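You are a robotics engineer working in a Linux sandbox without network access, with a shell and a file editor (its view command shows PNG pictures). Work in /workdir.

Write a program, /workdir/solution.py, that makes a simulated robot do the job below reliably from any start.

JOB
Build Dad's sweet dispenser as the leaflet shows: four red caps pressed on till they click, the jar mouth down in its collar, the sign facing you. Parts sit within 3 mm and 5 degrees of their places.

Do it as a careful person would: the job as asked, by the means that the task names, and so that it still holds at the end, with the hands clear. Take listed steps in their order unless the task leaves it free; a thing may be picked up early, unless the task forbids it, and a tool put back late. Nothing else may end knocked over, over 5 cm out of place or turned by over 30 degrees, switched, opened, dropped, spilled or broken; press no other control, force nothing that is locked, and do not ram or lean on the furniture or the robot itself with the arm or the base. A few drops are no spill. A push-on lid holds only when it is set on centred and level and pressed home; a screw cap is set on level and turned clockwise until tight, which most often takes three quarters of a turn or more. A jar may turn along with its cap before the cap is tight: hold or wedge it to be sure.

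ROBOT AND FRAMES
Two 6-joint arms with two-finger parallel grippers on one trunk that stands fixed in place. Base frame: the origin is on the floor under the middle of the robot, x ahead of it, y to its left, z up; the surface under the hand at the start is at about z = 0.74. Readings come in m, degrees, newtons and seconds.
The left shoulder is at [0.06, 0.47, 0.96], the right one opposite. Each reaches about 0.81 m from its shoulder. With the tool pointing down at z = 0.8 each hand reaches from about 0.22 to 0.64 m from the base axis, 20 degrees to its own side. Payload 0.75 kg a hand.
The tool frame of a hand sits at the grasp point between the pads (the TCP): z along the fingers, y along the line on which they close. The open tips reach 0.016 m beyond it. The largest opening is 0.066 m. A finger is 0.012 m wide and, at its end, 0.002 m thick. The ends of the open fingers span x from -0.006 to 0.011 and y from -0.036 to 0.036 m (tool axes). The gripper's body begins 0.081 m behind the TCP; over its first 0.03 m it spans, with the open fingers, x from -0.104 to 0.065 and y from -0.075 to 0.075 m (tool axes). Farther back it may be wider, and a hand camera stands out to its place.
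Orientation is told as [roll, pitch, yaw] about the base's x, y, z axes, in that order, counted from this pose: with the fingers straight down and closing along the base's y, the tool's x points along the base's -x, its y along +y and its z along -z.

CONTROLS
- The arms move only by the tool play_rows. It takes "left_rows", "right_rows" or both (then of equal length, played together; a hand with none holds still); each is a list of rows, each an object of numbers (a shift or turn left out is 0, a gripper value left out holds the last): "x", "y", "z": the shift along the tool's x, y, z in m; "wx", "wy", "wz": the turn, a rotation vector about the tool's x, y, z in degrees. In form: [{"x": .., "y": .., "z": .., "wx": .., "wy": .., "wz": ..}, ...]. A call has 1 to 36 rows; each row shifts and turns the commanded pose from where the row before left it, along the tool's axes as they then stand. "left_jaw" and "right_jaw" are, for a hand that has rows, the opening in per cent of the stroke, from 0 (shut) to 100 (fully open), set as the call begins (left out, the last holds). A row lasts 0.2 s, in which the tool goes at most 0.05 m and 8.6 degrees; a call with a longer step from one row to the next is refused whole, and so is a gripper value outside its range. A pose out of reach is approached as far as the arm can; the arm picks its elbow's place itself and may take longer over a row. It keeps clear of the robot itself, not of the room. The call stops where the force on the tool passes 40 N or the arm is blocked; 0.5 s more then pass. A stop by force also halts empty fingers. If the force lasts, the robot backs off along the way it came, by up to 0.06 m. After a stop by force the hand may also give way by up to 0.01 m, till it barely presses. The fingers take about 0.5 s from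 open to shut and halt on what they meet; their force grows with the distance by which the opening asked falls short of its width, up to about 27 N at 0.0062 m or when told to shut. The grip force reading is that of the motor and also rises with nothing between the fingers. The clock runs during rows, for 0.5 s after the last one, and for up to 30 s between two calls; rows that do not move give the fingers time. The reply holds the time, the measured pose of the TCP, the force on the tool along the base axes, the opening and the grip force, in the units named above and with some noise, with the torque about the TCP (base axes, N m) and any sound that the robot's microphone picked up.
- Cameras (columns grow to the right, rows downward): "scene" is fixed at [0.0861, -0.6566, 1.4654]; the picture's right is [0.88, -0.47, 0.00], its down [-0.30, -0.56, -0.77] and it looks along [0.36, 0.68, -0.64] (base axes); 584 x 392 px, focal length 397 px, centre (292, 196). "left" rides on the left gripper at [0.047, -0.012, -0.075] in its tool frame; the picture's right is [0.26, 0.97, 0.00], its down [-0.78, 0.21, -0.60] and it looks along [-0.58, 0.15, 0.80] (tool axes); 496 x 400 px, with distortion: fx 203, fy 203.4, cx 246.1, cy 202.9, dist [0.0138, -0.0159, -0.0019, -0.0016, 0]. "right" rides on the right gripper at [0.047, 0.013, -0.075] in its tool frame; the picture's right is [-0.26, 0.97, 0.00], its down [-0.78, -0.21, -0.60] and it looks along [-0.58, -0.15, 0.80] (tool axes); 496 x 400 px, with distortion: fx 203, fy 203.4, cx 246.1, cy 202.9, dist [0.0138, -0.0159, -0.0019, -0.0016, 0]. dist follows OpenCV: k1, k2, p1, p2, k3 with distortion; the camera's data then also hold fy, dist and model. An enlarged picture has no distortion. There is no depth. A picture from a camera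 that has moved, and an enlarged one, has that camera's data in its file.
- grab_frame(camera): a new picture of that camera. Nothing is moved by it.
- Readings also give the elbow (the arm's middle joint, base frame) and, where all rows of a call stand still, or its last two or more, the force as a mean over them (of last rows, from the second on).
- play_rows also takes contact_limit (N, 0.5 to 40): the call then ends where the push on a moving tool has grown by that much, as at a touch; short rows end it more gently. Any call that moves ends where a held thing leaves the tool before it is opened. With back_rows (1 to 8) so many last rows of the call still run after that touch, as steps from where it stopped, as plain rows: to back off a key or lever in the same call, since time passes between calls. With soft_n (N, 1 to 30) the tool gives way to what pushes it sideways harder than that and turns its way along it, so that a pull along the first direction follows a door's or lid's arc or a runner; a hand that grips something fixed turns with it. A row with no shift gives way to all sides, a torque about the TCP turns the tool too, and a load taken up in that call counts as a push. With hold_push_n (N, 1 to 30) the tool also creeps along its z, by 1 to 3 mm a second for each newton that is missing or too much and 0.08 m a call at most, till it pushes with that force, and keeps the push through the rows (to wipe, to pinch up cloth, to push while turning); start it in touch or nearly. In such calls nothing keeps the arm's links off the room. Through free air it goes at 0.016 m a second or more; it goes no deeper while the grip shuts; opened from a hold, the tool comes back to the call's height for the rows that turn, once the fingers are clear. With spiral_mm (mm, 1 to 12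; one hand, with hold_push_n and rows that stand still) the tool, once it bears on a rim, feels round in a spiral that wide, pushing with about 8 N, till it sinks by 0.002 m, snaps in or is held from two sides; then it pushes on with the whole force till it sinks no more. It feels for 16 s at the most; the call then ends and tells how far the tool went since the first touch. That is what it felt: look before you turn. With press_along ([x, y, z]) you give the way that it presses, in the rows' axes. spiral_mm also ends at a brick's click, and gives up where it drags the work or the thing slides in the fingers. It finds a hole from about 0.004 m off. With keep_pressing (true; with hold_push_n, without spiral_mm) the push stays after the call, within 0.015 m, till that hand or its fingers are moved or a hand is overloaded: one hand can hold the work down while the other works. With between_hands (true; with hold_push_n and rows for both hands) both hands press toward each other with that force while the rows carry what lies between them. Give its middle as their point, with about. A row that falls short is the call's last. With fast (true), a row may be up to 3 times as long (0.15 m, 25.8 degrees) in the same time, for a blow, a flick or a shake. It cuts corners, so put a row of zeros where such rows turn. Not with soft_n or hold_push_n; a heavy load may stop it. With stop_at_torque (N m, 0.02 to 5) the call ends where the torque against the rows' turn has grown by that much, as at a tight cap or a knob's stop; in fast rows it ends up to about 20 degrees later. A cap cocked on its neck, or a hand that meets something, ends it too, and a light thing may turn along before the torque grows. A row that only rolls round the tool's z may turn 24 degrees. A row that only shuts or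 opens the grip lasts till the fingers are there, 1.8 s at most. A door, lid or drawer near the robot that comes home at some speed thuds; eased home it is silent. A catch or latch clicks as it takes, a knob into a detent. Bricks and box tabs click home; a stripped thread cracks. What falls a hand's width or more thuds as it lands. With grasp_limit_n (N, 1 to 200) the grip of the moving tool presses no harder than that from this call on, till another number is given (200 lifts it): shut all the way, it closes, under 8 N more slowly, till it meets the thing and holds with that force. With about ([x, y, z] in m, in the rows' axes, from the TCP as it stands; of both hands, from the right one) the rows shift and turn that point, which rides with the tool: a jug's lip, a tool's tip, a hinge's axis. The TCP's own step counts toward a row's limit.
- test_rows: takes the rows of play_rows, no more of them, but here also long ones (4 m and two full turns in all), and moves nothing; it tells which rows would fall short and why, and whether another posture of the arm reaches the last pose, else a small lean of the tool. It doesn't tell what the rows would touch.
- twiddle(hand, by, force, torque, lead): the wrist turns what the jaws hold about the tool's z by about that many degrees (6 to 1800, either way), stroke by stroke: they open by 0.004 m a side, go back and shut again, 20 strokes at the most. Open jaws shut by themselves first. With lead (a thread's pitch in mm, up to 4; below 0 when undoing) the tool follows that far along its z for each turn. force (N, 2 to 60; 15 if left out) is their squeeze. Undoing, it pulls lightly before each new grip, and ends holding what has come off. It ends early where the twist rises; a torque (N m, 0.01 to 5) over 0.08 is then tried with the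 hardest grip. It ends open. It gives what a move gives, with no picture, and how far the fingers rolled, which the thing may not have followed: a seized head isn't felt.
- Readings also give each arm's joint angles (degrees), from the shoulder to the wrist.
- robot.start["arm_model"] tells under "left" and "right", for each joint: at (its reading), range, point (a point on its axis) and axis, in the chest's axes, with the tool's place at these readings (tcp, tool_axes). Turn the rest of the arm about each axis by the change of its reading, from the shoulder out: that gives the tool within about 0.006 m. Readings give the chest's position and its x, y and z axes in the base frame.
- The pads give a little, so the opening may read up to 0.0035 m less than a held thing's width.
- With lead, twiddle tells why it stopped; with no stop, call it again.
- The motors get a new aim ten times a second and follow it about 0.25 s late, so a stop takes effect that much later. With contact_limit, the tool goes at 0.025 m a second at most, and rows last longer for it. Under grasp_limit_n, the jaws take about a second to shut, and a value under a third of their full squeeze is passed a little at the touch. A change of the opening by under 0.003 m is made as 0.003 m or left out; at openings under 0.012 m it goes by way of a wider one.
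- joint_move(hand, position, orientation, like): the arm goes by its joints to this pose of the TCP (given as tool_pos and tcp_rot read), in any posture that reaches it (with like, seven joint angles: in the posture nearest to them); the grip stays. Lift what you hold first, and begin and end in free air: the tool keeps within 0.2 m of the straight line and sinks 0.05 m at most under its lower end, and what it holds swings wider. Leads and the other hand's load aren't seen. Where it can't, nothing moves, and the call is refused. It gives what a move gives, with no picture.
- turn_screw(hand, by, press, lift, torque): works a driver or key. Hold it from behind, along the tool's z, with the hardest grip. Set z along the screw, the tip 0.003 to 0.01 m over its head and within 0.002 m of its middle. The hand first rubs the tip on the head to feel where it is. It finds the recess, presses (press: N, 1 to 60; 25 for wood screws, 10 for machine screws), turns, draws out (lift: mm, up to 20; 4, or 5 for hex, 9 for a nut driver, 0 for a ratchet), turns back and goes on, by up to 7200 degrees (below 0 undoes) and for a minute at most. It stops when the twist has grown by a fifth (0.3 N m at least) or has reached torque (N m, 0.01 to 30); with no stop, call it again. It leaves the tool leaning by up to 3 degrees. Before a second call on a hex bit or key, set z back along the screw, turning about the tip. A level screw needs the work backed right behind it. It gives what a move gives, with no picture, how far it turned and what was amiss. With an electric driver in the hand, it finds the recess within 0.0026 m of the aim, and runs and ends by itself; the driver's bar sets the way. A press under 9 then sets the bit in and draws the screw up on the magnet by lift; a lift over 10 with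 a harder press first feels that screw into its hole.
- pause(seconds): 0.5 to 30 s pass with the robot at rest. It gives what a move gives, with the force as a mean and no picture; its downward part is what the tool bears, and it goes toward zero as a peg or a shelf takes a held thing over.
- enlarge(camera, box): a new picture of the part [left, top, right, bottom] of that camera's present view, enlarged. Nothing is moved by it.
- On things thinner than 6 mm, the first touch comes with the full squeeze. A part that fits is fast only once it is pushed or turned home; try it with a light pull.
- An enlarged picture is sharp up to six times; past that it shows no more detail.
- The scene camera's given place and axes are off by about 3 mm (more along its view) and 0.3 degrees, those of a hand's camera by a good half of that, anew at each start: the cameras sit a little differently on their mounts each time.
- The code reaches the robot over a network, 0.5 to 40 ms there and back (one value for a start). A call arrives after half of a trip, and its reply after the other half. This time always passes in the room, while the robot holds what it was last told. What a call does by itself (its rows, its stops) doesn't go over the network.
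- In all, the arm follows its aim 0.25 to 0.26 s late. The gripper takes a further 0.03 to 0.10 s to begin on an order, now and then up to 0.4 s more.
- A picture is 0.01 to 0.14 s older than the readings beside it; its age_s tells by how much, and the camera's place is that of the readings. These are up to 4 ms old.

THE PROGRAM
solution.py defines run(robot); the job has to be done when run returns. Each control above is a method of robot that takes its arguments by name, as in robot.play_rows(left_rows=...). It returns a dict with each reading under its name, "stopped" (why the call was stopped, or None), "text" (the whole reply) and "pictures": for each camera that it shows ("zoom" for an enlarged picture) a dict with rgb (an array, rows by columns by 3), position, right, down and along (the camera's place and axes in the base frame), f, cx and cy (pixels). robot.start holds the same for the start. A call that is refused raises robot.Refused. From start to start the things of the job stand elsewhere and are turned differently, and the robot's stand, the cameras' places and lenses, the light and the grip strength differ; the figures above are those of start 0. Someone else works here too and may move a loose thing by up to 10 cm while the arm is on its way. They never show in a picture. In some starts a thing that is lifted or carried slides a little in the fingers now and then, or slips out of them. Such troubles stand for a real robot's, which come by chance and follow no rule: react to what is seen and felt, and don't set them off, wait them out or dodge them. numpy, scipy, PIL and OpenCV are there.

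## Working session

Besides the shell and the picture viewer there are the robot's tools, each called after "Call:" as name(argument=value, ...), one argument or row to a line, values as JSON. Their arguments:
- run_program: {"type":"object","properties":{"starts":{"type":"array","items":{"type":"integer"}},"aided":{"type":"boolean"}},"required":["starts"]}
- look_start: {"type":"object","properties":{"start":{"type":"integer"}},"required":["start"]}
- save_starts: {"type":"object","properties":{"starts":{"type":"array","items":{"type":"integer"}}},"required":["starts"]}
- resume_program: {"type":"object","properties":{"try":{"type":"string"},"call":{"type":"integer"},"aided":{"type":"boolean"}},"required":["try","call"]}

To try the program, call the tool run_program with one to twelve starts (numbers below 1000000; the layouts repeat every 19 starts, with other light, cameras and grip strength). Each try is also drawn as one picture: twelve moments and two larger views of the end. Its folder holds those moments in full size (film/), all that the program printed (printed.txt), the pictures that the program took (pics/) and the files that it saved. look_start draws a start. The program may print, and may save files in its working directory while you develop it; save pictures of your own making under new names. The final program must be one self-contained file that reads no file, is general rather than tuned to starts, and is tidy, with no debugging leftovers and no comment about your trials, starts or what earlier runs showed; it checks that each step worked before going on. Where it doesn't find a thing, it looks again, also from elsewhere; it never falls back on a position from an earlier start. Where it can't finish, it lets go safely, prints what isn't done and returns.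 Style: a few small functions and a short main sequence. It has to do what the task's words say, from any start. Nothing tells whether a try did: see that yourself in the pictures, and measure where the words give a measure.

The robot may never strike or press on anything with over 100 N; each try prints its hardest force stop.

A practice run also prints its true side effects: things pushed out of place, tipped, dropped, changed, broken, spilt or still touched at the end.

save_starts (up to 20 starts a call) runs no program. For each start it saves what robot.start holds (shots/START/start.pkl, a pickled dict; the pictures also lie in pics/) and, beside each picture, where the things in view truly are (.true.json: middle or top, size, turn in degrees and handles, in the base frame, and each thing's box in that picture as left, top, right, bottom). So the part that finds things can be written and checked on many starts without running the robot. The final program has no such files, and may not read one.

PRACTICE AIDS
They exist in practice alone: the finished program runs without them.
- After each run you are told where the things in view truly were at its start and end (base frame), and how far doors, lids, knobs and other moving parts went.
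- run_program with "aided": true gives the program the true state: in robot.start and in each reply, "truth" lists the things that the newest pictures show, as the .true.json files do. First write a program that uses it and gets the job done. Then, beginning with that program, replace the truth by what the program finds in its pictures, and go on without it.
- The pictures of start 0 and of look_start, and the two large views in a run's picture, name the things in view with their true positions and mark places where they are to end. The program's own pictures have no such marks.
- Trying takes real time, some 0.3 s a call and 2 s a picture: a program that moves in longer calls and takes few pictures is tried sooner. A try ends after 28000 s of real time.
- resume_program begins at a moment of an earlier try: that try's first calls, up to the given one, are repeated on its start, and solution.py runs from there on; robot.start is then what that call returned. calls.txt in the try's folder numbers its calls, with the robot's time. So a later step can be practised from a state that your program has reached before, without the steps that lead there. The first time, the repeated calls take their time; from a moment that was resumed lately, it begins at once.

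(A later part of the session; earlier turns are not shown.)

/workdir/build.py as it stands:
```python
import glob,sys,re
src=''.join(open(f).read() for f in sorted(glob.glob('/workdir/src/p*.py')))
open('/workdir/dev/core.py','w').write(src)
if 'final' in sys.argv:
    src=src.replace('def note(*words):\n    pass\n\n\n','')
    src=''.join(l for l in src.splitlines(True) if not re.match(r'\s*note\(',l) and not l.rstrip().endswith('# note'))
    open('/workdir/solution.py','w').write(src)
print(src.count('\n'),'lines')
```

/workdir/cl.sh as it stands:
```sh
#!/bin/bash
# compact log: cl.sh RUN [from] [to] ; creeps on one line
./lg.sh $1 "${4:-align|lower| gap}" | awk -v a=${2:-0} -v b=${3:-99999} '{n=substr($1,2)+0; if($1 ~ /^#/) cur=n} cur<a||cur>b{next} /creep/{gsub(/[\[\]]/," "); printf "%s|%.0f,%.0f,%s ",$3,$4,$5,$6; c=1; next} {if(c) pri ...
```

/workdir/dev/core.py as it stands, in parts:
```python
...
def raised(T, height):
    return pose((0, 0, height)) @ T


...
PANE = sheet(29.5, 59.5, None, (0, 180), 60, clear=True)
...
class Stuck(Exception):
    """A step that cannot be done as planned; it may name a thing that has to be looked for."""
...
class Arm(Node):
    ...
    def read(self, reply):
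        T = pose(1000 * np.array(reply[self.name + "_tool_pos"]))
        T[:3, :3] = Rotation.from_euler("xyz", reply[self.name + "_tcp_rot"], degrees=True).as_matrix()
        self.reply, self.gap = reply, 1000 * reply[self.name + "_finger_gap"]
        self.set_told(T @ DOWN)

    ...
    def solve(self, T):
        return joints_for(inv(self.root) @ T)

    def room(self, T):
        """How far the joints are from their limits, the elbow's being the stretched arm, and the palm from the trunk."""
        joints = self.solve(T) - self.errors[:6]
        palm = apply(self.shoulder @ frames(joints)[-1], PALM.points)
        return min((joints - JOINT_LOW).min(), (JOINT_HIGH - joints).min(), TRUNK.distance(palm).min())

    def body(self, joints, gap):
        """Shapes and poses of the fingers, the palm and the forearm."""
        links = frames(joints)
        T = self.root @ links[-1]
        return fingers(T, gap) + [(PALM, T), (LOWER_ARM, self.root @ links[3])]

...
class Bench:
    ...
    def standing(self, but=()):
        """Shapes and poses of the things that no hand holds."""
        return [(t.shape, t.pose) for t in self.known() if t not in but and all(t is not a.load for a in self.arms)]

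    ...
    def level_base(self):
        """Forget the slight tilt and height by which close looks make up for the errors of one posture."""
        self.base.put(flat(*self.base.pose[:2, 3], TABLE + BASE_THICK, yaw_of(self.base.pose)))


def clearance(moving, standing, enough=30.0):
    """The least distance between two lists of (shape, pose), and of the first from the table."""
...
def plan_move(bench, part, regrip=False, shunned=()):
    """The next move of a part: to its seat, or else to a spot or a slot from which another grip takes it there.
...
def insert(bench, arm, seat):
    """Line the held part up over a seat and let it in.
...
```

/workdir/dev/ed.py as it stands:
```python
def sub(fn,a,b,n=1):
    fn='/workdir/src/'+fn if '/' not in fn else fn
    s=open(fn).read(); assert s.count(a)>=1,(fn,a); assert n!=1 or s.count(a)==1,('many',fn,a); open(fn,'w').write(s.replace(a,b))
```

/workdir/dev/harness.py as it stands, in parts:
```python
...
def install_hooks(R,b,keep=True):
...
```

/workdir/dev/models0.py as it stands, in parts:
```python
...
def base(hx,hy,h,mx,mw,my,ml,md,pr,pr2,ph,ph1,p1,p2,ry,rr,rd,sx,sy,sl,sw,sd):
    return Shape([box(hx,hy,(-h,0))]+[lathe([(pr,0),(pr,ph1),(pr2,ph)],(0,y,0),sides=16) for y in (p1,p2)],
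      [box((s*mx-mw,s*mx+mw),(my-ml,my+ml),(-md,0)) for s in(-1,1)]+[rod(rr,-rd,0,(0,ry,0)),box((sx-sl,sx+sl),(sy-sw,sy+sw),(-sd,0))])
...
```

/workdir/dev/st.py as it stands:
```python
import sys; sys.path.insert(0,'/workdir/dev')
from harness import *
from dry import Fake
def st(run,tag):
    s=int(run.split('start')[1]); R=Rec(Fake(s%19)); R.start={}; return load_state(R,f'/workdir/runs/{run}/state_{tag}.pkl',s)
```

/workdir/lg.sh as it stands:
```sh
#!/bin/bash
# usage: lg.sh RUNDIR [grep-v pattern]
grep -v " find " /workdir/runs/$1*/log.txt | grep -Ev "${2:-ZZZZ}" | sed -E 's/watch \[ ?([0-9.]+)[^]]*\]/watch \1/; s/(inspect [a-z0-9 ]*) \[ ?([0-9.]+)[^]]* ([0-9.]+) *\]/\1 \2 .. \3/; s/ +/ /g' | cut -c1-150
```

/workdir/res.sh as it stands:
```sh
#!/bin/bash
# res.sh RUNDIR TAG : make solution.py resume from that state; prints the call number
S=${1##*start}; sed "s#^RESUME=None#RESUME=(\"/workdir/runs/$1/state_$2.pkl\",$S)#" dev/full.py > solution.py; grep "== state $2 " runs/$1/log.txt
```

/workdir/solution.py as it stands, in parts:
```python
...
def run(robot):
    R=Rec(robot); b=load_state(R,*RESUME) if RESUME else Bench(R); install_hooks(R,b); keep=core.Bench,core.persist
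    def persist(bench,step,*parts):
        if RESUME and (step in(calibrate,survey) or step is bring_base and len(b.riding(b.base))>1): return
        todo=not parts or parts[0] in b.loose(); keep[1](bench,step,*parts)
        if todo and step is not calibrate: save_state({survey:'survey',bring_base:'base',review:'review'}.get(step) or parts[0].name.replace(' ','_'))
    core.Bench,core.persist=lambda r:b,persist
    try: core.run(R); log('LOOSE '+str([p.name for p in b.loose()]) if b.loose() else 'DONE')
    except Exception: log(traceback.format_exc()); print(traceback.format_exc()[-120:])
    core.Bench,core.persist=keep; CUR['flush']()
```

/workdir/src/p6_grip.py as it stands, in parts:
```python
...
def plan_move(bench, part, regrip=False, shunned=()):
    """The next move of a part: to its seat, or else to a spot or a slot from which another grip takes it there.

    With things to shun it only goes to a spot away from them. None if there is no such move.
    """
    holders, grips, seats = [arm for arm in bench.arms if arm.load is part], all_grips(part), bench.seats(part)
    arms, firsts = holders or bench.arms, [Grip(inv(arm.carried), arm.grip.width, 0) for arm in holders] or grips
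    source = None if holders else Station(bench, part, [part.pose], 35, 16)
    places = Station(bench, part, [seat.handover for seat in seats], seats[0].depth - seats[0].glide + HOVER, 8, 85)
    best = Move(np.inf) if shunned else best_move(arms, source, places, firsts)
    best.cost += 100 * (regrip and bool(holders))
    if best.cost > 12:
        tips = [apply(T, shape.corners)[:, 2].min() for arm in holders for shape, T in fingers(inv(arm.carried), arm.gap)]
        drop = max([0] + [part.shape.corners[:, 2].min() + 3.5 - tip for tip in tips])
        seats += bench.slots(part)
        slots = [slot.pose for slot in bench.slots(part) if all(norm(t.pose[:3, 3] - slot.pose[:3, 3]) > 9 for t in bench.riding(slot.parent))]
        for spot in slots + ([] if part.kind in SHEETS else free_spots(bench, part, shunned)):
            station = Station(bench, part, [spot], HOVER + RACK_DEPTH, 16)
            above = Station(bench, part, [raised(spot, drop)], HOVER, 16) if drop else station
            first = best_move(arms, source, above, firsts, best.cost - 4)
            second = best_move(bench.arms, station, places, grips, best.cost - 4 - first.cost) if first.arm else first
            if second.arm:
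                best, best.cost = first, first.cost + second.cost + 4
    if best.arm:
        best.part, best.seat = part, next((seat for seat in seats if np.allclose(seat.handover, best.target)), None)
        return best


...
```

View /workdir/runs/045_start98/film.png

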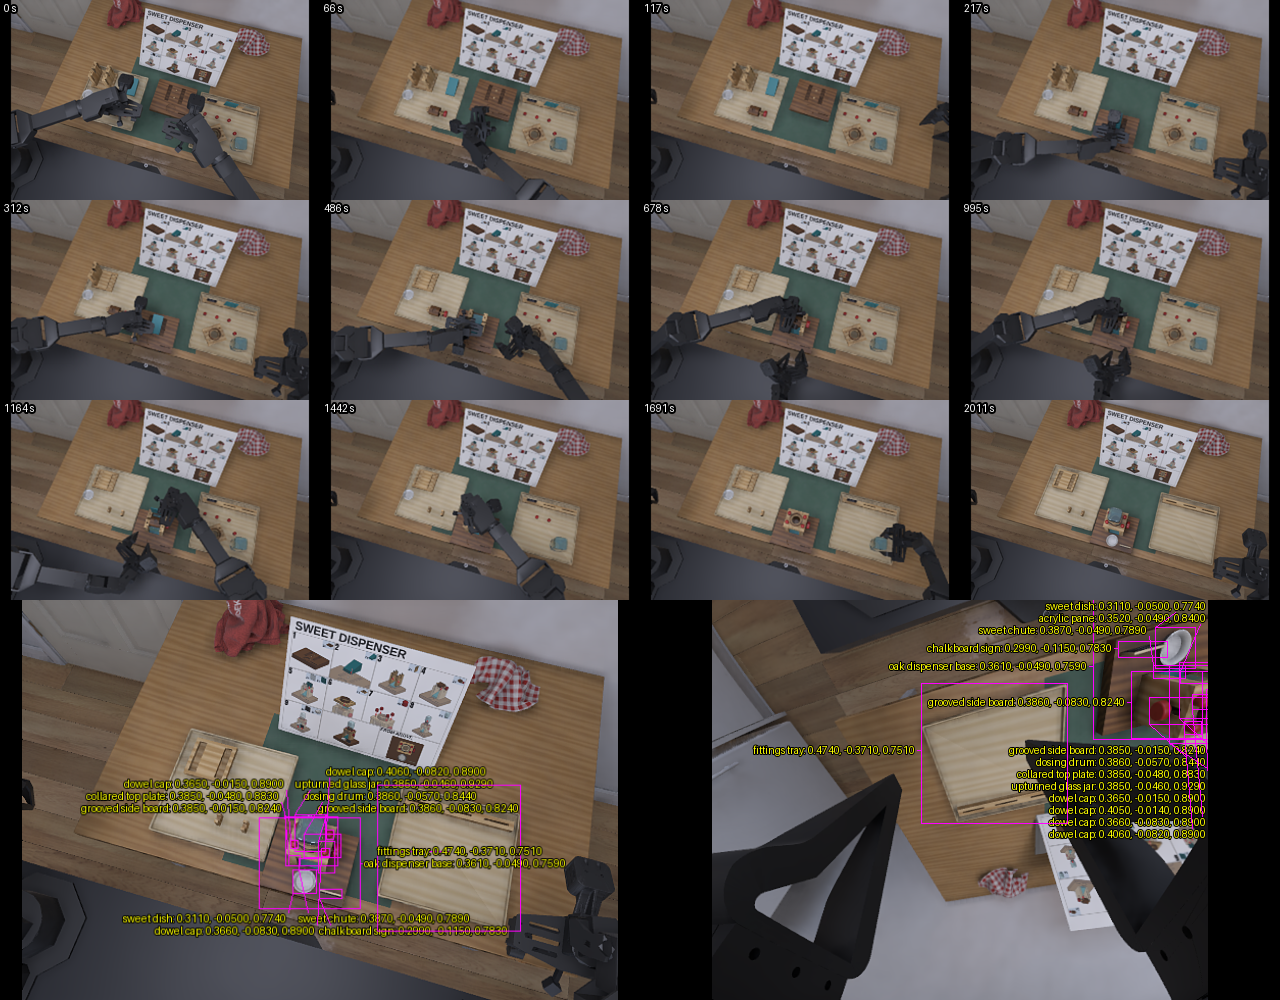

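```bash
cd /workdir; ./cl.sh 045_start98 244 456 "align|in hand" | cut -c1-330; grep -E "^#(8[1-4]) " runs/044_start98/moves.txt | cut -c1-250
```

```text
#244 inspect left side board [9.5] [0 -0.1 0.1 0 0 0.2]
== state left_side_board call 244 time 494.1 454.8 cpu 14
#244 plan drum left True 9.9 [ 5.4 0 9.3 177.3 0 31.3]
#248 look drum 9.0 [ 3.3 0.9 0 0 0 -0.2]
#253 grasp drum [ 0.8 -1.5 0.5 0.4 0 -0.1]
#254 gap 44.5 46 [-0.2 -0.2 0 ]
#259 watch 2 8.9 [ 0.2 -0.9 -1 0 0.6 0.1] at [-0.7 -2 87.7 0.9 0.2 -0.5] rise 88.1
#260 lower 61.0 [ 2.6 1.9 59.2 -0.2 0.3 0 ]
#262 watch 2 8.9 [ 0 0 -0.1 0.1 -0.2 0 ] at [ 3.3 1.2 59 0 0.2 0.2] rise 59.1
#262 lowest 1.0
59.0|3,1,59 58.4|3,2,58.4 56.1|1,1,56.1 49.1|0,-1,49.1 48.3|0,0,48.7 46.1|0,0,46.1 45.3|0,0,45.6 44.5|1,2,45.4 
#271 watch 2 8.8 [ 0.1 -0.1 -0.1 -0.1 -0.2 0.1] at [ 1.8 1.9 44.9 -0.4 1.2 0.2] rise 45.9
44.9|2,2,44.9 28.7|-3,0,28.6 23.7|-2,0,25 19.0|-2,0,22.7 16.7|-2,-1,18.2 12.2|1,0,19.2 11.4|2,0,18.7 10.6|-1,-1,17 9.8|0,0,17.1 9.0|0,0,16.5 8.2|1,0,17 7.4|0,0,19.1 
#284 watch 2 8.9 [-0.1 0 0 0.1 0.4 0 ] at [ 0.7 -0.5 19.3 0.1 0.1 -0.1] rise 19.5
#287 lower 61.0 [ 0.9 0 52.2 -0.6 0.4 0.5]
#289 watch 2 8.9 [0 0.1 0.1 0.1 -0.3 0 ] at [ 1.8 -0.8 52.6 -0.2 0.8 0 ] rise 53.2
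#289 lowest 1.0
52.6|2,-1,52.6 52.4|-1,0,52.4 55.8|1,0,55.8 54.9|0,0,54.9 54.1|1,0,54.1 53.7|1,0,53.8 51.1|0,0,51.1 50.3|0,0,51 45.4|0,-1,45.4 
#299 watch 2 8.6 [ 0 0 0.1 -0.1 0 0 ] at [ 0.1 -1.1 45 -0.6 1.9 0 ] rise 46.6
45.0|0,-1,45 42.1|0,0,45.4 33.5|-2,1,33.5 28.5|1,1,34 25.1|-2,-1,25.1 20.1|-1,0,23.8 17.8|1,0,24.6 17.0|-1,-1,18 12.0|0,0,19.1 11.2|1,-1,17.6 10.4|0,0,18.4 9.6|2,0,18.2 8.8|-1,0,17.4 8.0|1,0,19 
#314 watch 2 8.7 [ 0 -0.3 -0.8 0.1 -0.1 0.3] at [ 0.8 -0.2 19 -0.1 -1 0.3] rise 20.0
#319 watch 2 8.2 [ 0.1 -0.1 -0.5 -0.2 0 0 ] at [ 6.7 6 55.4 0.2 -3 1.4] rise 58.4
#320 lower 61.0 [ 0.5 5.5 64.9 0 -0.7 0.5]
#322 watch 2 8.4 [ 0 0.3 1.2 0.1 0.1 -0.2] at [ 1.2 4.5 65.1 0.3 -0.8 0.6] rise 66.0
#322 lowest 1.0
65.0|1,4,65.1 58.4|-2,2,58.4 54.7|-1,0,54.7 50.5|-2,-2,50.4 49.7|-1,-2,50.3 47.3|-2,0,47.2 46.5|-1,-1,47.3 45.7|0,1,47.1 44.9|-1,0,45.4 
#332 watch 2 8.7 [0 0 0 0 0 0.] at [0 -0.9 45.4 -0.7 1 -0.3] rise 46.3
45.4|0,-1,45.4 32.2|-2,-2,32.1 25.6|-2,0,25.6 20.6|-3,0,21.6 15.6|-2,0,17.9 11.9|0,0,18 11.1|-2,0,15.6 9.6|0,0,18.8 8.8|0,0,18.4 8.0|1,0,20.1 
#343 watch 2 8.4 [0 -0.4 -0.9 -0.1 0 0.6] at [ 1.2 -0.2 20.1 0.3 -0.4 -0.5] rise 20.6
#346 lower 61.0 [ 0.2 2.5 51.3 -0.4 0.2 0.4]
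#348 watch 2 8.2 [ 0.1 0.4 0.8 0.1 -0.6 -0.1] at [ 1.6 0.8 50.5 -0.3 0.8 -0.3] rise 51.1
#348 lowest 1.0
50.4|2,1,50.5 52.1|-3,0,52 52.4|-3,0,52.3 55.6|-2,0,55.5 53.7|0,1,53.8 50.7|-2,-2,50.6 50.7|-2,-2,50.6 50.9|-2,0,50.9 50.1|-1,0,50.7 47.6|-3,-1,47.5 46.8|-3,-1,48.3 46.0|-1,1,46.7 45.2|-1,0,45.4 
#362 watch 2 8.4 [-0.1 -0.1 -0.4 0 0.3 0 ] at [-0.2 0.6 45.7 -0.4 1.5 -0.6] rise 46.9
45.7|0,1,45.7 41.4|-2,0,41.4 36.4|-1,0,40.2 28.2|-4,-1,28.1 23.2|-4,-1,28.4 22.4|1,1,33.9 
#369 watch 2 8.0 [-0.1 -0.1 -0.8 0.1 1.6 -0.3] at [ 0.1 1.1 32.7 0.7 -2.4 0.7] rise 35.3
#374 watch 2 8.4 [ 0.1 0.3 1.4 -0.2 -0.6 -0.2] at [ 6.6 6.2 60.7 1 -3.6 2.2] rise 64.2
#375 lower 61.0 [ 0.3 4.2 65.1 0.4 -0.8 0.6]
#377 watch 2 8.3 [ 0 0 0.1 -0.2 0 0 ] at [ 1.1 3.9 65.6 0.3 -0.5 0.7] rise 66.0
#377 lowest 1.0
65.4|1,4,65.6 57.9|-3,1,57.9 53.9|-2,0,53.9 51.4|-2,0,51.4 45.8|-2,0,45.7 36.1|-5,-2,35.8 
#384 watch 2 8.5 [ 0 0.1 0.2 0.1 -1 0 ] at [ 1.9 -1.9 38.8 -1.6 4.3 0.1] rise 42.4
38.8|2,-2,38.8 33.8|0,-2,33.7 28.8|-1,-1,32.7 26.8|-3,1,29 23.1|-1,0,25.5 19.6|-2,0,21.4 15.4|-1,0,18.3 12.3|-1,0,13.8 7.8|0,-1,11.7 5.7|0,0,7.8 3.3|-1,0,7.6 2.2|0,1,10.3 1.4|-2,0,4.7 0.6|0,0,6.2 -0.2|0,0,5.7 -1.0|-1,-2,6 -1.8|2,0,8.1 -2.6|0,1,4.3 -3.4|1,0,4.4 -4.2|0,0,3.2 -5.0|0,0,5.4 
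#406 watch 2 8.7 [-0.3 -0.1 -0.5 0.1 1.6 -0.2] at [-0.5 -0.5 4.7 -0.3 0.1 0 ] rise 4.8
#409 lower 61.0 [ 1.4 1.5 52.4 -0.5 0.4 0.6]
#411 watch 2 8.7 [ 0.2 0.1 0.3 -0.1 -0.7 0.2] at [ 2.3 0.5 52.4 -0.3 1.4 0.3] rise 53.5
#411 lowest 1.0
52.4|2,0,52.4 52.4|0,0,52.4 52.6|0,0,52.6 52.5|0,0,52.5 52.6|0,0,52.6 52.2|-1,-1,52.2 53.3|0,1,53.3 53.3|1,0,53.3 52.1|1,1,52.1 51.7|-1,-1,51.8 50.9|-1,-1,51.6 48.6|0,0,48.6 47.8|0,-1,48 47.0|0,-1,47.8 46.2|-1,-1,46.9 45.2|-1,0,45.1 
#428 watch 2 8.6 [-0.4 0 0.6 0.1 2.9 -0.3] at [ 0.2 -0.6 44.7 -0.9 -0.2 0.5] rise 45.1
44.7|0,-1,44.7 41.3|1,1,44.6 36.4|-1,1,36.5 31.4|1,0,34.8 28.7|-3,0,28.7 23.7|0,0,25.3 19.3|1,0,25.6 18.5|0,-2,20.9 14.9|1,0,18.6 12.6|-1,0,13.5 7.6|0,0,12.8 6.7|-1,0,6.7 3.8|1,0,7 2.4|1,0,6.3 1.6|0,0,4.2 0.8|-2,0,2.9 0.0|1,0,2 -0.8|1,0,1.9 -1.6|1,0,1.7 -2.4|-1,0,1.3 -3.2|-1,0,1.2 
#450 watch 2 8.7 [0 0 0.1 0 0.1 -0.1] at [ 0.3 -0.6 0.8 0 0.4 0.1] rise 1.2
#456 inspect drum [8.9] [-0.3 -0.2 0.2 -0.2 -0.1 0.7]
== state drum call 456 time 1026.2 806.7 cpu 30
#456 plan acrylic pane right True 0.7 [-15.9 0 56.8 179.3 0 15.7]
#82 r rows 31 want [ -58.5 -383.5  282.9] miss [-3.4 -2.6  1.6] dq [-1.2 -1.2  0.5  0.7 -0.2 -0.4] lag [ 0.7  0.1 -0.1 -0.7  0.1  1. ] h --++++ droop [-0.  -0.3  0.1  0.  -0.1  0.2] slack [0.4 0.7 0.3] gap 66.0 F [3.8 1.4 4.6] 
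#83 l rows 24 want [ 236.8 -307.3 -300.3] miss [ -8.6 -14.3  -5.4] dq [-1.9  1.3 -1.3  0.2  1.1 -0.8] lag [ 0.   0.4  1.1  0.9 -0.5 -0.8] h -+++-- droop [-1.6  1.  -0.6  1.1  0.5 -1.4] slack [0.3 0.7 0.4] gap 66.0 F [ 1.  -1.7  4. ] 
```

```bash
cd /workdir; for r in 043 044; do python3 sm.py $r | sed -E 's/\(slid[^)]*\)//g; s/\{snap\}//g' | cut -c1-260; done; grep -h "plan drum" runs/04[345]*/log.txt | cut -c1-90
```

```text
043_start76 dragL che#95Lv rid#139Lv led#183Lv drm#225Lv ace#283Rv bal#334Rv toe#382Rv ca1#426Rv ca2#468R*v ca2#509Lv ca3#553Rv ca4#598Rv jar#640Rvvvvvvv <#776 jar does not go in> jar#783R*v jar#806Rvvv dih#901Lv sin#941Rv DONE
043_start78 dragR che#75Lv rid#117Lv led#169Lv drm#212Lvv ace#286Rv bal#332Rv toe#378Rv ca1#422Rv ca2#469Rv ca3#504Rv ca4#552R <#555 cap 4 is not where it was> ca4#568Rv jar#612Rv dih#658Lv sin#702Rv DONE
043_start80 dragR che#73Lv rid#114Lvvvvv <#189 right side board does not go in> rid#196L*v rid#213Rv led#255Lv drm#297Lv ace#362Rv bal#412Rv toe#459Rv ca1#506Rv ca2#554Rv ca3#596Rv ca4#640Rv jar#680Rv dih#719Lv sin#766Rv DONE
043_start82 dragL che#78Lv rid#123Lv led#174Lv drm#217Lv ace#274Rv bal#323Rv toe#375Lv ca1#421R*v ca1#452Lv ca2#492R*v ca2#519Lv ca3#570Rv ca4#611Rv jar#656R <#666 right arm was stopped: stopped in row 6 (right hand): held t> jar#680Rv dih#719Lvv sin#789Rv DON
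043_start84 dragL che#79Lv rid#122Lv led#164Lv drm#208Lv ace#266Rv bal#311Rv toe#359Lv ca1#406R*v ca1#434Lv ca2#480R*v ca2#507Lv ca3#552Rv ca4#599Rv jar#641Rv dih#685Lv sin#728Rv DONE
043_start86 dragRdragR che#96Lv rid#138L*v rid#166Rv led#213Lv drm#259Lv ace#320Rv bal#369Rv toe#412Rv ca1#458R* <#462 cap 1 is not where it was> ca1#475Rvvv <#506 cap 1 does not go in> ca1#513R*v ca1#534R*v ca1#564Lv ca2#609R*v ca2#640Lv ca3#683Rv ca4#724Rv j
043_start88 dragL che#88Lv rid#135Lv led#183Lv drm#228Lv ace#283Rv bal#328Rv toe#373Rv ca1#416Rv ca2#461R*v ca2#488Lv ca3#534Rv ca4#576Rv jar#615Rv dih#658Lv sin#703Rv DONE
043_start93 dragR che#84Lv rid#127L*v rid#165Rv led#205Lv drm#250L*v drm#287Rv ace#343Rv bal#389Rv toe#435Rv ca1#475Rv ca2#520Rv ca3#563Rv ca4#602Rv jar#647Rv dih#689Lv sin#734Rv DONE
044_start100 dragR che#79L*v che#120Rv rid#162L*v rid#189Rv led#235Lv drm#274L*v drm#304Rv ace#359Rv bal#408Rv toe#457Rv ca1#503Rv ca2#550Rvvv <#584 cap 2 does not go in> ca2#591R*v ca2#611Rv ca3#654Rv ca4#693Rv jar#737Rvv dih#802Lv sin#838Rv DONE
044_start102 dragR che#76Lv rid#118L*v rid#148Rv led#193Lv drm#239L*v drm#267Rv ace#325Rv bal#374Rv toe#423Rv ca1#468Rv ca2#517Rv ca3#564Rv ca4#609Rv jar#649Rv dih#697Lv sin#735Rv DONE
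044_start104 dragRdragRdragR che#119Lv rid#161L*v rid#198Rv led#247Lv drm#287Lv ace#347Rv bal#396Rv toe#446Rv ca1#488Rv ca2#530Rv ca3#570Rv ca4#620Rv jar#662Rvvv dih#763Lv sin#808Rv DONE
044_start106 dragRdragRdragRdragR che#146Lv rid#186Lv led#229Lv drm#274Lv ace#329Rv bal#377Rv toe#430Rv ca1#469Rv ca2#514Rv ca3#556Rv ca4#600Rv jar#644Rvv dih#706Lvvv <#745 dish does not go in> <#748 dish has slipped out of fingers>{crash, thud} <#823 dish is 
044_start108 dragR che#79Lv rid#123Lv led#164Lv drm#210Lv ace#263Rv bal#312Rv toe#361Rv ca1#402R*v ca1#435Lv ca2#478R*v ca2#506Lv ca3#551Rv ca4#592Rv jar#637Rv dih#676Lv sin#717Rv <#836 back panel is not to be found> <#910 back panel is not to be found> <#984 
044_start109 dragRdragRdragR che#116Lv rid#159Lv led#201Lv drm#242Lv ace#303Rv bal#350Rv toe#401Rv ca1#451Rv ca2#499Rv ca3#541Rv ca4#584Rv jar#629Rv dih#672Lvv sin#739Rv DONE
044_start110 dragLdragLdragL che#126Lv rid#170Lv led#215Lvv drm#275Lv ace#338Rv bal#386Rv toe#433Rv ca1#482Rv ca2#523Rv ca3#562Rv ca4#607Rv jar#653Rv dih#695Lv sin#742Rv DONE
044_start111 dragL che#77Lv rid#121Lv led#167Lv drm#213Lv ace#265Rv bal#312Rv toe#359Rv ca1#402Rv ca2#445R*v ca2#474Lv ca3#520Rv ca4#563Rv jar#607Rv dih#653Lv sin#696Rv DONE
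044_start113 dragR <#67 right arm was stopped: stopped in row 7 (right hand): held t>dragRdragRdragRdragR che#168Lv rid#213L*v rid#250Rv led#295Lv drm#332Lv ace#391Rv bal#437Rvv toe#513Rv ca1#560Rv ca2#603Rvv <#623 cap 2 does not go in> ca2#630R*v ca2#648Rv ca
044_start96 dragR <#78 right arm was stopped: stopped in row 7 (right hand): held t>dragL <#88 base does not stand as planned>dragL che#113Lvv rid#173L*v rid#199Rv led#245Lv drm#291Lv ace#344Rvv bal#410Rv toe#458Rv ca1#502Rv ca2#543R*v ca2#572Lv ca3#614Rv ca4#
044_start98 dragR che#81L <#84 chute is not where it was> <#97 no grip takes chute to its place> <#104 no grip takes chute to its place> <#129 no grip takes chute to its place> <#136 no grip takes chute to its place> <#142 no grip takes chute to its place> <#1
#225 plan drum left True 2.7 [  5.4   0.    9.3 177.3   0.   31.3]
#212 plan drum left True 3.5 [  5.4   0.    9.3 177.3   0.   31.3]
#297 plan drum left True 4.1 [  5.4   0.    9.3 177.3   0.   31.3]
#217 plan drum left True 1.7 [  5.4   0.    9.3 177.3   0.   31.3]
#208 plan drum left True 1.9 [  5.4   0.    9.3 177.3   0.   31.3]
#259 plan drum left True 9.5 [  5.4   0.    9.3 177.3   0.   31.3]
#228 plan drum left True 2.8 [  5.4   0.    9.3 177.3   0.   31.3]
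#250 plan drum left False 8.0 [  5.    0.   11.4   0.  170.    0. ]
#287 plan drum right True 6.4 [ -1.   0.  11.   0. 180.   0.]
#274 plan drum left False 5.3 [  5.    0.   11.4   0.  170.    0. ]
#304 plan drum right True 3.3 [ -1.   0.  11.   0. 180.   0.]
#239 plan drum left False 7.5 [  5.    0.   11.4   0.  170.    0. ]
#267 plan drum right True 6.0 [ -1.   0.  11.   0. 180.   0.]
#287 plan drum left True 10.2 [  5.4   0.    9.3 177.3   0.   31.3]
#274 plan drum left True 3.8 [  5.4   0.    9.3 177.3   0.   31.3]
#210 plan drum left True 2.7 [  5.4   0.    9.3 177.3   0.   31.3]
#242 plan drum left True 3.6 [  5.4   0.    9.3 177.3   0.   31.3]
#275 plan drum left True 3.4 [  5.4   0.    9.3 177.3   0.   31.3]
#213 plan drum left True 2.9 [  5.4   0.    9.3 177.3   0.   31.3]
#332 plan drum left True 2.9 [  5.4   0.    9.3 177.3   0.   31.3]
#291 plan drum left True 3.0 [  5.4   0.    9.3 177.3   0.   31.3]
#244 plan drum left True 9.9 [  5.4   0.    9.3 177.3   0.   31.3]
```

```bash
cd /workdir; grep -E "^#(27[1-9]|28[0-7]|43[3-9]|44[0-9]) " runs/045_start98/moves.txt | sed -E 's/ +/ /g; s/want.*miss/miss/; s/droop.*gap/gap/' | cut -c1-170; cat > /tmp/t4.py <<'E'
import sys; sys.path.insert(0,'/workdir/dev')
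from st import *
for run in ('045_start98','043_start86','044_start104','044_start96'):
  b=st(run,'left_side_board'); p=b.parts[3]; b.level_base(); m=plan_move(b,p); a=m.arm
  print(run,six(b.base.pose),m.cost)
  for h in (49,20,0):
    T=raised(m.target,h)@m.grip.tool; print('  ',h,a.solve(T)-a.errors[:6],a.room(T),clearance(a.body(a.solve(T),44.5),b.standing([p])))
E
python3 /tmp/t4.py
```

```text
#272 l rows 4 miss [ -4.5 7.3 -17.7] dq [ 0. 0.1 2.9 0.1 -0.7 0.2] lag [ 0. -2.3 2.2 -0.4 -1.3 0.7] h +++--+ gap 44.5 F [ 13. -18.8 -1.2] 
#273 l rows 4 miss [-1.7 2.9 -4.9] dq [-0. -0.3 1.3 0.1 -0.4 0.7] lag [-0.1 -1.7 1.3 -0.3 -0.6 0.5] h +++--+ gap 44.5 F [ 9.5 -14.5 -1.7] 
#274 l rows 14 miss [-1.4 1.5 -2.9] dq [-0. -0.2 0.9 0. -0.3 0.4] lag [-0.1 -1.5 1.4 -0.2 -1. 0.3] h +++--+ gap 44.5 F [ 4.6 -6.7 -2.2] 
#275 l rows 20 miss [-2.8 3.6 -5.4] dq [-0.1 -0.3 1.5 0.2 -0.3 0.3] lag [-0.1 -1.3 0.6 -0.4 -0.7 0.1] h +++--+ gap 44.5 F [ 5.1 -7.4 -2.3] 
#276 l rows 14 miss [ 0.3 -0.9 0.4] dq [-0. 0. -0.1 0. -0.2 -0.1] lag [-0.1 -1. 0.9 -0.3 -0.7 0.2] h +++--+ gap 44.5 F [ 3.5 -2.4 -1.9] 
#277 l rows 32 miss [-1.8 0.9 -1.3] dq [-0.1 -0.2 0.6 -0.1 -0.1 0.1] lag [-0. -1. 0.9 -0.3 -0.2 0.3] h +++--+ gap 44.5 F [ 6.8 -10.5 -0.5] 
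#278 l rows 32 miss [-1.1 3.9 -2. ] dq [ 0.2 -0.1 0.4 -0.1 0.8 0.3] lag [-0.1 -1. 0.8 -0.1 -0.7 0.1] h +++--+ gap 44.5 F [-4. 4.7 -2. ] 
#279 l rows 32 miss [-0.4 1.1 -0.6] dq [-0.1 -0.1 0.3 0.4 0. -0. ] lag [-0. -0.7 0.5 -0.5 -0.3 0.1] h +++--+ gap 44.5 F [-2.2 3.2 -0.9] 
#280 l rows 32 miss [-0.2 0.5 -1. ] dq [-0. 0.1 0. 0.1 0.1 -0.2] lag [-0. -0.7 0.4 -0.4 -0. 0.2] h +++--+ gap 44.5 F [ 8.2 -10.3 0. ] 
#281 l rows 32 miss [0.4 0.4 0.3] dq [ 0.1 0. -0.1 -0. 0.2 0.1] lag [-0. -0.6 0.5 -0.2 -0.1 0.3] h +++--+ gap 44.5 F [ 7.4 -10.7 0.7] 
#282 l rows 32 miss [-0.4 1.3 2. ] dq [-0. -0. -0.4 0.3 0.9 0.2] lag [-0. -0.5 0.9 -0.4 -0.9 0.1] h +++--+ gap 44.5 F [-8.2 12.2 -1.6] 
#285 l rows 3 miss [ 0.3 -0.2 2.8] dq [-0. 0.7 -1.9 0.2 1.9 -0.4] lag [ 0. -0.2 0.5 -0.1 -0.9 -0.1] h +++--+ gap 44.5 F [-12. 16.8 -1.6] 
#286 l rows 7 miss [ 2.1 -3. -4. ] dq [ 0.1 1.3 -1.6 -0.2 0.2 -0.4] lag [-0. -1.4 -0.3 0. -0.2 -0.3] h 0--++- gap 44.5 F [-0.8 1.2 -5.4] 
#287 l rows 5 miss [ 0.3 -1. -8.8] dq [ 0. 1.1 -0.5 -0.2 -0. -0.4] lag [ 0.3 -1.2 0.1 0. 0. -0.3] h +-+++- gap 44.5 F [ 12.5 -19. -0.9] 
#433 l rows 4 miss [-1. 0.5 -4.2] dq [-0. -0. 0.9 -0.1 -0.6 0. ] lag [-0.2 -0.3 0.5 -0.2 -0.3 0. ] h --+++- gap 44.5 F [ 7. -9.7 2.2] 
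#434 l rows 14 miss [-0.1 -0.3 0.1] dq [-0. 0.1 -0.2 -0.1 0.1 -0.1] lag [-0.3 -0.1 0.9 -0.1 -0.6 0.2] h --+++- gap 44.5 F [ 2.9 -4.6 2.6] 
#435 l rows 32 miss [-3.3 2.3 -5.2] dq [-0.2 0.6 -0.4 0.3 1.2 0.2] lag [-0.1 -0.6 1.2 -0.3 -1. 0. ] h --+++- gap 44.5 F [-2.6 3.9 -0.3] 
#436 l rows 20 miss [ 0.3 2.4 -3.2] dq [ 0.1 0. 0.5 -0. -0. -0. ] lag [-0.2 -0.6 1.4 -0.2 -0.9 0.1] h --+++- gap 44.5 F [0.8 0.5 0.7] 
#437 l rows 20 miss [-2.3 3.7 -5.9] dq [-0.1 -0. 1. 0.2 0.2 0.1] lag [-0.1 -0.6 0.9 -0.4 -0.6 0.1] h --+++- gap 44.5 F [ 0.2 -0.4 0.4] 
#438 l rows 8 miss [-0.4 1.1 -1.3] dq [-0. 0.2 -0.3 0.2 0.5 -0. ] lag [-0.1 -0.6 1.7 -0.5 -1.3 0.3] h --+++- gap 44.5 F [-6.6 10.4 0.7] 
#439 l rows 32 miss [-1.5 5.5 -7.4] dq [ 0.1 -0. 1.2 0.2 0.2 0.2] lag [-0.2 -0.6 0.7 -0.5 -0.4 0.2] h --+++- gap 44.5 F [ 0.2 1.2 -0.2] 
#440 l rows 4 miss [-0.7 0. -0.1] dq [ 0. 0.2 -0.4 -0.2 0.5 0.3] lag [-0.2 -0.5 1.1 -0.2 -0.7 -0. ] h --+++- gap 44.5 F [-1.2 1.9 0.3] 
#441 l rows 20 miss [-1.6 1.7 -1.4] dq [-0. 0. 0.1 0.1 0.6 -0.1] lag [-0.1 -0.4 1. -0.1 -0.6 -0.1] h --+++- gap 44.5 F [ 3.2 -3.2 2. ] 
#442 l rows 26 miss [-1.2 2.5 -2.6] dq [-0. 0.2 -0.1 0.4 0.8 -0.3] lag [-0.1 -0.6 1.1 -0.3 -0.7 0.1] h --+++- gap 44.5 F [ 1.6 -2.2 0.6] 
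#443 l rows 20 miss [-1.2 3.6 -2. ] dq [ 0.1 -0.1 0.4 0.2 0.7 0.1] lag [-0.1 -0.4 0.7 -0.4 -0.7 0.1] h --+++- gap 44.5 F [-8.5 13.7 -0.6] 
#444 l rows 14 miss [-1. 0.1 -1.6] dq [-0.1 0. 0.2 -0. -0.1 0.1] lag [-0.1 -0.3 0.5 -0.2 -0.2 0.2] h --+++- gap 44.5 F [ 1.5 -2.1 0. ] 
#445 l rows 4 miss [-0.3 0.8 -0.3] dq [-0. 0. -0.1 0.2 0.3 -0.2] lag [-0. -0.3 0.6 -0.2 -0.2 0.4] h --+++- gap 44.5 F [ 1.7 -2. 1.6] 
#446 l rows 4 miss [-0.5 0.9 -0.4] dq [ 0. -0. 0. 0. 0.2 0.2] lag [-0.1 -0.3 0.6 -0.1 -0.2 0.3] h --+++- gap 44.5 F [ 2.6 -3.6 0.5] 
#447 l rows 4 miss [-0.9 1.6 -0.5] dq [ 0. -0.1 0.2 0. 0.4 0.2] lag [-0.1 -0.1 0.4 -0.1 -0.3 0.1] h --+++- gap 44.5 F [-4.8 6.7 -0.3] 
#448 l rows 4 miss [-0.9 0.9 -0.3] dq [-0. 0. -0.1 -0. 0.4 -0. ] lag [-0.1 -0. 0.5 -0.2 -0.6 0. ] h --+++- gap 44.5 F [-7.1 10.6 0.2] 
045_start98 [362.2 -49.1 770.    0.    0.  -89.5] 9.897062643394316
   49 [ -54.7   48.1   47.   -11.5   69.4 -139.3] 13.991697656396056 11.621808163632306
   20 [ -54.7   49.3   50.3  -11.9   64.9 -138.2] 17.33431373103054 6.315559131113188
   0 [ -54.6   50.5   52.   -12.3   62.2 -137.5] 19.0447323826561 4.154431926097589
043_start86 [411.6 -10.5 770.    0.    0.  -89.2] 9.482878121521008
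   49 [ -48.2   47.9   47.8  -13.1   68.6 -134.7] 14.840714056664794 11.621808163633844
   20 [ -48.2   49.1   51.1  -13.5   64.3 -133.6] 18.08955356195539 6.315559131114453
   0 [ -48.2   50.3   52.7  -13.9   61.5 -132.8] 19.748283729373476 4.15443192609658
044_start104 [365.2 -53.3 770.    0.    0.  -89.6] 10.170419929538282
   49 [ -54.2   48.4   46.5  -12.5   69.7 -144.6] 13.503935072476281 11.621808163632597
   20 [ -54.2   49.5   49.9  -12.9   65.2 -143.6] 16.93608134674345 6.315559131113329
   0 [ -54.2   50.6   51.7  -13.3   62.4 -142.9] 18.679110549405507 4.154431926097514
044_start96 [369.9  12.1 770.    0.    0.  -89.5] 2.9715868854775174
   49 [ -50.3   36.5   68.8  -13.1   60.9 -136.5] 33.48923764898066 11.621808163631211
   20 [ -50.3   38.4   71.2  -13.8   56.8 -135.2] 34.76919023003143 6.3155591311124955
   0 [ -50.2   40.    72.4  -14.3   54.2 -134.3] 35.675208877439644 4.154431926097944
```

```bash
cd /workdir; cat > dev/tries.py <<'E'
import glob,re,sys,collections
rows=[]
for fn in [f for p in sys.argv[1:] for f in sorted(glob.glob('/workdir/runs/%s*/log.txt'%p))]:
    cur=None
    for l in open(fn):
        m=re.match(r'#(\d+) plan (.+?) (left|right) (True|False) ([\d.]+)',l)
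        if m or l.startswith('== state'):
            if cur: cur['calls']=int((m.group(1) if m else l.split('call ')[1].split()[0]))-cur['n']; rows.append(cur)
            cur=dict(n=int(m.group(1)),part=m.group(2).replace('right side ','').replace('left side ','')[:3],cost=float(m.group(5)),t=0,stuck=0) if m and m.group(4)=='True' else None
        elif cur and ' lower ' in l: cur['t']+=1
        elif cur and 'STUCK' in l and 'go in' in l: cur['stuck']=1
by=collections.defaultdict(list)
for r in rows: by[r['part']].append(r)
for p,rs in by.items():
    print(p,len(rs),' '.join('%.0f%s'%(r['cost'],'' if r['t']<2 else '(%d%s)'%(r['t'],'!'*r['stuck'])) for r in sorted(rs,key=lambda r:r['cost'])))
E
python3 dev/tries.py 043 044 045
```

```text
chu 19 0 1 1 2 2 2 2 2 2(2) 2 2 3 3 3 6 7 8 8 8
boa 39 0 0 0 0 1 1 1 1 1 1 1 1(2) 1 1 1 1 1 2 2 3 3 3 3 3 3 4 4 4 5 5 6 7 8(5!) 8 10 10 10 10 11
dru 19 2 2 3 3 3 3 3 3 3 3 4(2) 4 4 4 6 6 10 10(6) 10
acr 19 0 1 1 1 1 2 2 2 2 2 2 2 2 2 2(2) 2 3 3 3
bac 19 1 2 2 2 2 3 3 4 4(2) 4 4 4 4 4 4 5 5 6 6
top 19 1 2 2 2 2 3 3 4 4 4 4 4 4 4 5 5 6 6 6
cap 80 0 0 0 0 0 0 1 1 1(3!) 1 1 1 1 1 1 1 1 1 1 1 1 1 1 1 2 2 2 2 2 2 2 2 2 2 2 2 2 2 2 2 3 3 3 3 3 3 3 4 4 4 4 4 4 4 4 4 5 6 6 6 6 7 7 7 7 8 8 8 9 9 9 10(2!) 10 10 10 10 11 11 12 13(3!)
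jar 22 1(2) 2 2 2(3) 2 3 3(2) 3 3 3 3 4(3) 4 4(7!) 4 4 4 4 5 5 5 5
dis 22 4 4 4(2) 4 4 4 4 4 4 4(2!) 4 4 4(2!) 4 4 4 4(2) 4 5 5 5 8
sig 18 1 1 1 1 1 1 1 1 1 1(2) 1 1 1 1 1 2 2 4
```

```bash
cd /workdir; ./cl.sh 044_start104 662 763 "align|in hand" | cut -c1-260; ./cl.sh 044_start100 737 802 "align|in hand" | cut -c1-260
```

```text
#662 plan jar right True 1.9 [ 0 6.6 83.3 116.4 -116.4 20.5]
#665 look jar 6.8 [ 0.4 -1.9 -0.4 0.1 0.2 -0.2]
#668 grasp jar [0 -0.1 -0.2 -0.3 -0.1 -0.2]
#669 gap 53.8 54 [-1 -1 -0.2]
#675 watch 2 7.8 [ 0.6 -0.3 -1.9 -1.6 -0.2 -1.1] at [-2.5 8.2 25.1 2 1.2 1.1] rise 26.5
#676 lower 26.0 [ 0.5 1 25 0.2 -0.1 0.2]
#678 watch 2 7.9 [ 0 0.1 0.1 -0.4 -0.2 -0.2] at [-0.9 0.8 24.7 0.2 0.5 0.7] rise 25.0
24.7|-1,1,24.7 20.7|1,2,20.7 17.6|-1,1,17.6 16.4|1,-2,16.4 16.1|0,-1,16.1 15.9|0,-1,15.9 15.6|0,-1,15.6 13.3|0,1,13.3 12.5|0,1,13.2 11.7|-1,0,13.2 10.9|0,-2,13.5 10.1|-1,1,13 9.3|0,0,13 8.5|-1,0,12.9 
#693 watch 2 7.9 [ 0.1 0.2 -0.2 -0.3 0.7 -0.1] at [-2.2 -0.4 12.8 -0.4 -0.7 -0.7] rise 13.2
#696 lower 26.0 [-1.8 -1.2 26 -0.3 -0.1 -0.3]
#698 watch 2 7.4 [ 0 -0.1 0.2 0.5 0.2 -0.2] at [-1.7 -3 26.1 -0.5 -0.4 -0.2] rise 26.4
26.0|-2,-3,26.1 26.3|-1,-2,26.4 24.8|0,0,24.8 17.3|0,0,17.3 15.9|0,0,15.9 15.9|0,0,15.9 15.7|0,0,15.7 15.6|0,0,15.6 14.8|-1,-1,15.5 14.0|-2,-1,15 13.2|2,1,13.3 12.4|1,0,13.4 11.6|0,-1,13 10.8|-2,0,12.9 10.0|-2,0,12.9 9.2|-1,0,12.8 8.4|0,0,12.8 
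#716 watch 2 8.2 [ 0.1 0.1 -0.2 -0.7 0.7 -0.1] at [-3.6 -0.5 12.4 0.2 -1.1 -0.4] rise 12.9
12.4|-4,0,12.4 11.6|-3,-1,12.4 10.8|-2,0,12.7 10.0|-2,0,12.4 9.2|-1,0,12 8.2|-1,2,11.9 7.1|0,1,11.8 
#724 watch 2 8.0 [ 0.1 -0.2 -0.1 0.5 1.3 -0.2] at [-0.8 -0.2 11.2 -1.5 -2.9 0 ] rise 13.0
#729 watch 2 8.2 [ 0.1 -0.4 -0.3 1.6 1.4 0.9] at [-0.2 -5.4 18.5 -3.5 -4.2 -0.3] rise 21.5
#730 lower 26.0 [-2.2 -0.7 26.4 -0.3 -0.1 -0.2]
#732 watch 2 8.4 [0 -0.1 0.8 0.6 -0.3 0.1] at [-2.1 -1.4 26.4 -0.1 -0.6 -0.2] rise 26.7
26.4|-1,-2,26.5 26.8|0,0,26.8 23.2|0,0,23.2 19.6|0,0,19.6 17.1|0,0,17.1 15.9|1,0,15.9 15.8|1,0,15.8 15.0|0,0,15 12.5|-1,1,12.5 11.2|0,1,11.2 10.4|-1,0,11.3 9.6|1,-2,10.2 
#745 watch 2 8.5 [-0.1 0 -0.1 0.3 -0.4 0.1] at [ 0.8 -0.9 10.2 1.2 -2 0.1] rise 11.5
10.1|1,-1,10.2 5.9|1,0,5.9 3.4|0,-1,5.1 2.2|-1,0,3.8 1.4|2,2,1.6 0.6|2,0,1.9 -0.2|1,-1,1.4 -1.0|0,-1,1.4 -1.8|0,-1,1.4 -2.6|-1,-1,1.3 -3.4|-1,-2,1.3 
#757 watch 2 8.7 [ 0 -0.1 -0.7 -0.2 0.1 0 ] at [-0.1 -0.7 1 1.1 -1.5 -0.1] rise 2.1
#763 inspect jar 7.1 . 3.8 [-0.7 0.1 -0.1 -0.4 -0.1 0.7]
== state jar call 763 time 1487.4 1533.4 cpu 95
#763 plan dish left True 4.3 [ 0 -4.8 24.9 -104.1 104.1 37.9]
#737 plan jar right True 0.9 [ 0 -6.6 83.3 -116.4 -116.4 -20.5]
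#740 look jar 8.0 [ 0.4 -1 0.2 0.1 -0.1 0.3]
#744 grasp jar [ 1.5 -0.2 1.7 0.1 0.1 0.1]
#745 gap 53.6 54 [ 0.4 -0.4 0 ]
#750 watch 2 8.7 [-0.7 0.5 -0.9 -0.6 -0.4 0.2] at [-0.6 -3.5 32.3 -1.9 -0.7 0.7] rise 33.4
#751 lower 26.0 [ 3.6 -2.9 25 0 0.3 -0.8]
#753 watch 2 8.0 [ 0.1 0.2 -0.4 -0.7 0.2 0.1] at [ 4.3 -2.6 25.1 0.2 -0.3 -0.6] rise 25.3
25.1|4,-3,25.1 20.3|2,-1,20.3 18.2|1,0,18.2 15.9|0,0,15.9 15.7|0,0,15.7 14.2|0,-1,14.2 12.7|0,-1,12.7 11.9|0,0,12.7 11.1|0,0,13 10.3|0,1,12.9 9.5|0,0,12.9 8.7|1,0,12.8 
#766 watch 2 8.4 [0 0 -0.1 0 0.9 -0.1] at [ 1.4 0.7 12.5 1.5 1.2 0.2] rise 13.6
#769 lower 26.0 [ 0.7 -2.4 24.4 0.2 0 -0.5]
#771 watch 2 8.3 [ 0 -0.2 0.2 0.9 0.3 0.4] at [-0.7 -1.2 24.2 0.5 1.1 -0.5] rise 24.8
24.2|-1,-1,24.2 22.9|0,-1,22.9 19.2|1,0,19.2 17.6|0,0,17.6 17.1|0,0,17.1 16.5|0,0,16.5 14.9|1,1,14.9 13.8|0,0,13.8 13.0|0,0,13.8 12.2|-1,0,13.4 11.4|0,0,13.4 10.6|0,0,13.3 9.8|0,1,13.5 9.0|1,0,9.3 
#786 watch 2 8.6 [ 0 0 -0.1 -0.2 0.1 0.4] at [ 1.6 0 9.5 -0.5 1.7 -0.9] rise 10.5
9.5|2,0,9.5 6.1|2,0,7.8 3.2|-1,-1,3.2 2.1|-1,-1,3.1 1.3|2,0,2.8 0.5|0,0,1.9 -0.3|0,0,1.8 -1.1|0,1,1.6 -1.9|-1,-1,0.3 
#796 watch 2 9.1 [ 0.2 0 -0.1 0 0.6 0.1] at [-0.7 0.4 0.7 0.2 2.1 -0.1] rise 1.7
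#802 inspect jar [8.5] [ 0.3 1.3 -0.1 0.7 0.1 -0.5]
== state jar call 802 time 1456.5 1556.5 cpu 97
#802 plan dish left True 4.5 [ 1.2 4.6 24.9 118.9 91.2 -43.3]
```

```bash
cd /workdir; cd dev; python3 - <<'E'
from ed import sub
sub('p6_grip.py',"    if best.cost > 12:","    if best.cost > 9:")
E
cd ..; python3 build.py; ./res.sh 044_start98 base; python3 - <<'E'
s=open('/workdir/solution.py').read()
s=s.replace("install_hooks(R,b);","install_hooks(R,b); R.n=83\n    for a,lag in zip(b.arms,([0,.4,1.1,.9,-.5,-.8],[.7,.1,-.1,-.7,.1,1.])): a.command,a.goal,a.droop,a.heading=a.told_joints+lag,a.told_joints,np.array(lag)*.7,np.zeros(6)\n   ").replace("        todo=not parts","        if parts and parts[0].kind is PANE: raise Stuck('enough')\n        todo=not parts")
open('/workdir/solution.py','w').write(s)
E
cat solution.py; sed -n 81,86p runs/044_start98/calls.txt | cut -c1-100
```

```text
1865 lines
== state base call 81 time 109.9 190.8 cpu 42
import sys; sys.path.insert(0,'/workdir/dev')
from harness import *
RESUME=("/workdir/runs/044_start98/state_base.pkl",98)
def run(robot):
    R=Rec(robot); b=load_state(R,*RESUME) if RESUME else Bench(R); install_hooks(R,b); R.n=83
    for a,lag in zip(b.arms,([0,.4,1.1,.9,-.5,-.8],[.7,.1,-.1,-.7,.1,1.])): a.command,a.goal,a.droop,a.heading=a.told_joints+lag,a.told_joints,np.array(lag)*.7,np.zeros(6)
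    keep=core.Bench,core.persist
    def persist(bench,step,*parts):
        if RESUME and (step in(calibrate,survey) or step is bring_base and len(b.riding(b.base))>1): return
        if parts and parts[0].kind is PANE: raise Stuck('enough')
        todo=not parts or parts[0] in b.loose(); keep[1](bench,step,*parts)
        if todo and step is not calibrate: save_state({survey:'survey',bring_base:'base',review:'review'}.get(step) or parts[0].name.replace(' ','_'))
    core.Bench,core.persist=lambda r:b,persist
    try: core.run(R); log('LOOSE '+str([p.name for p in b.loose()]) if b.loose() else 'DONE')
    except Exception: log(traceback.format_exc()); print(traceback.format_exc()[-120:])
    core.Bench,core.persist=keep; CUR['flush']()
81 190.8 s enlarge
82 198.0 s play_rows
83 203.5 s play_rows
84 203.6 s enlarge
85 205.0 s play_rows
86 206.3 s play_rows
```

Call:
resume_program(
  try="044_start98",
  call=83,
)

```text
start 98: the program ran to its end; ended at 932 s after 347 calls; force stops 0; side effects: none; picture: runs/046_start98/film.png
truly, at the start (base frame, m): oak dispenser base middle [0.537, -0.095, 0.759], turned -92.0 degrees; sweet chute middle [0.545, 0.125, 0.765], turned -90.0 degrees; grooved side board middle [0.545, 0.24, 0.816], turned -90.0 degrees; grooved side board middle [0.545, 0.31, 0.816], turned -90.0 degrees; dosing drum middle [0.399, 0.158, 0.773], turned -90.0 degrees; dispenser panel middle [0.58, -0.37, 0.78], turned -90.0 degrees; acrylic pane middle [0.58, -0.462, 0.78], turned -90.0 degrees; collared top plate middle [0.422, -0.326, 0.759], turned -55.0 degrees; upturned glass jar middle [0.396, -0.43, 0.793], turned -84.0 degrees; sweet dish middle [0.446, 0.327, 0.755], turned 37.0 degrees; chalkboard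 sign middle [0.58, -0.278, 0.773], turned -90.0 degrees; dowel cap middle [0.51, -0.262, 0.754], turned -90.0 degrees; dowel cap middle [0.453, -0.419, 0.754], turned 13.0 degrees; dowel cap middle [0.51, -0.322, 0.754], turned -90.0 degrees; dowel cap middle [0.51, -0.382, 0.754], turned -90.0 degrees; woodwork tray middle [0.475, 0.21, 0.759], turned -90.0 degrees
truly, at the end (base frame, m): oak dispenser base middle [0.361, -0.049, 0.759], turned -89.0 degrees; sweet chute middle [0.387, -0.05, 0.789], turned -89.0 degrees; grooved side board middle [0.387, -0.083, 0.824], turned 91.0 degrees; grooved side board middle [0.386, -0.015, 0.824], turned -89.0 degrees; dosing drum middle [0.386, -0.055, 0.844], turned -89.0 degrees; dispenser panel middle [0.58, -0.37, 0.78], turned -90.0 degrees; acrylic pane middle [0.58, -0.462, 0.78], turned -90.0 degrees; collared top plate middle [0.422, -0.326, 0.759], turned -55.0 degrees; upturned glass jar middle [0.396, -0.43, 0.793], turned -84.0 degrees; sweet dish middle [0.445, 0.327, 0.755], turned 37.0 degrees; chalkboard sign middle [0.58, -0.278, 0.773], turned -90.0 degrees; dowel cap middle [0.51, -0.262, 0.754], turned -90.0 degrees; dowel cap middle [0.453, -0.419, 0.754], turned 13.0 degrees; dowel cap middle [0.51, -0.322, 0.754], turned -90.0 degrees; dowel cap middle [0.51, -0.382, 0.754], turned -90.0 degrees; fittings tray middle [0.475, -0.37, 0.751], turned -90.0 degrees
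Mishap: the chute is not where it was
Stopped: enough
Not in place: acrylic pane, back panel, top plate, cap 1, cap 2, cap 3, cap 4, jar, dish, sign
```

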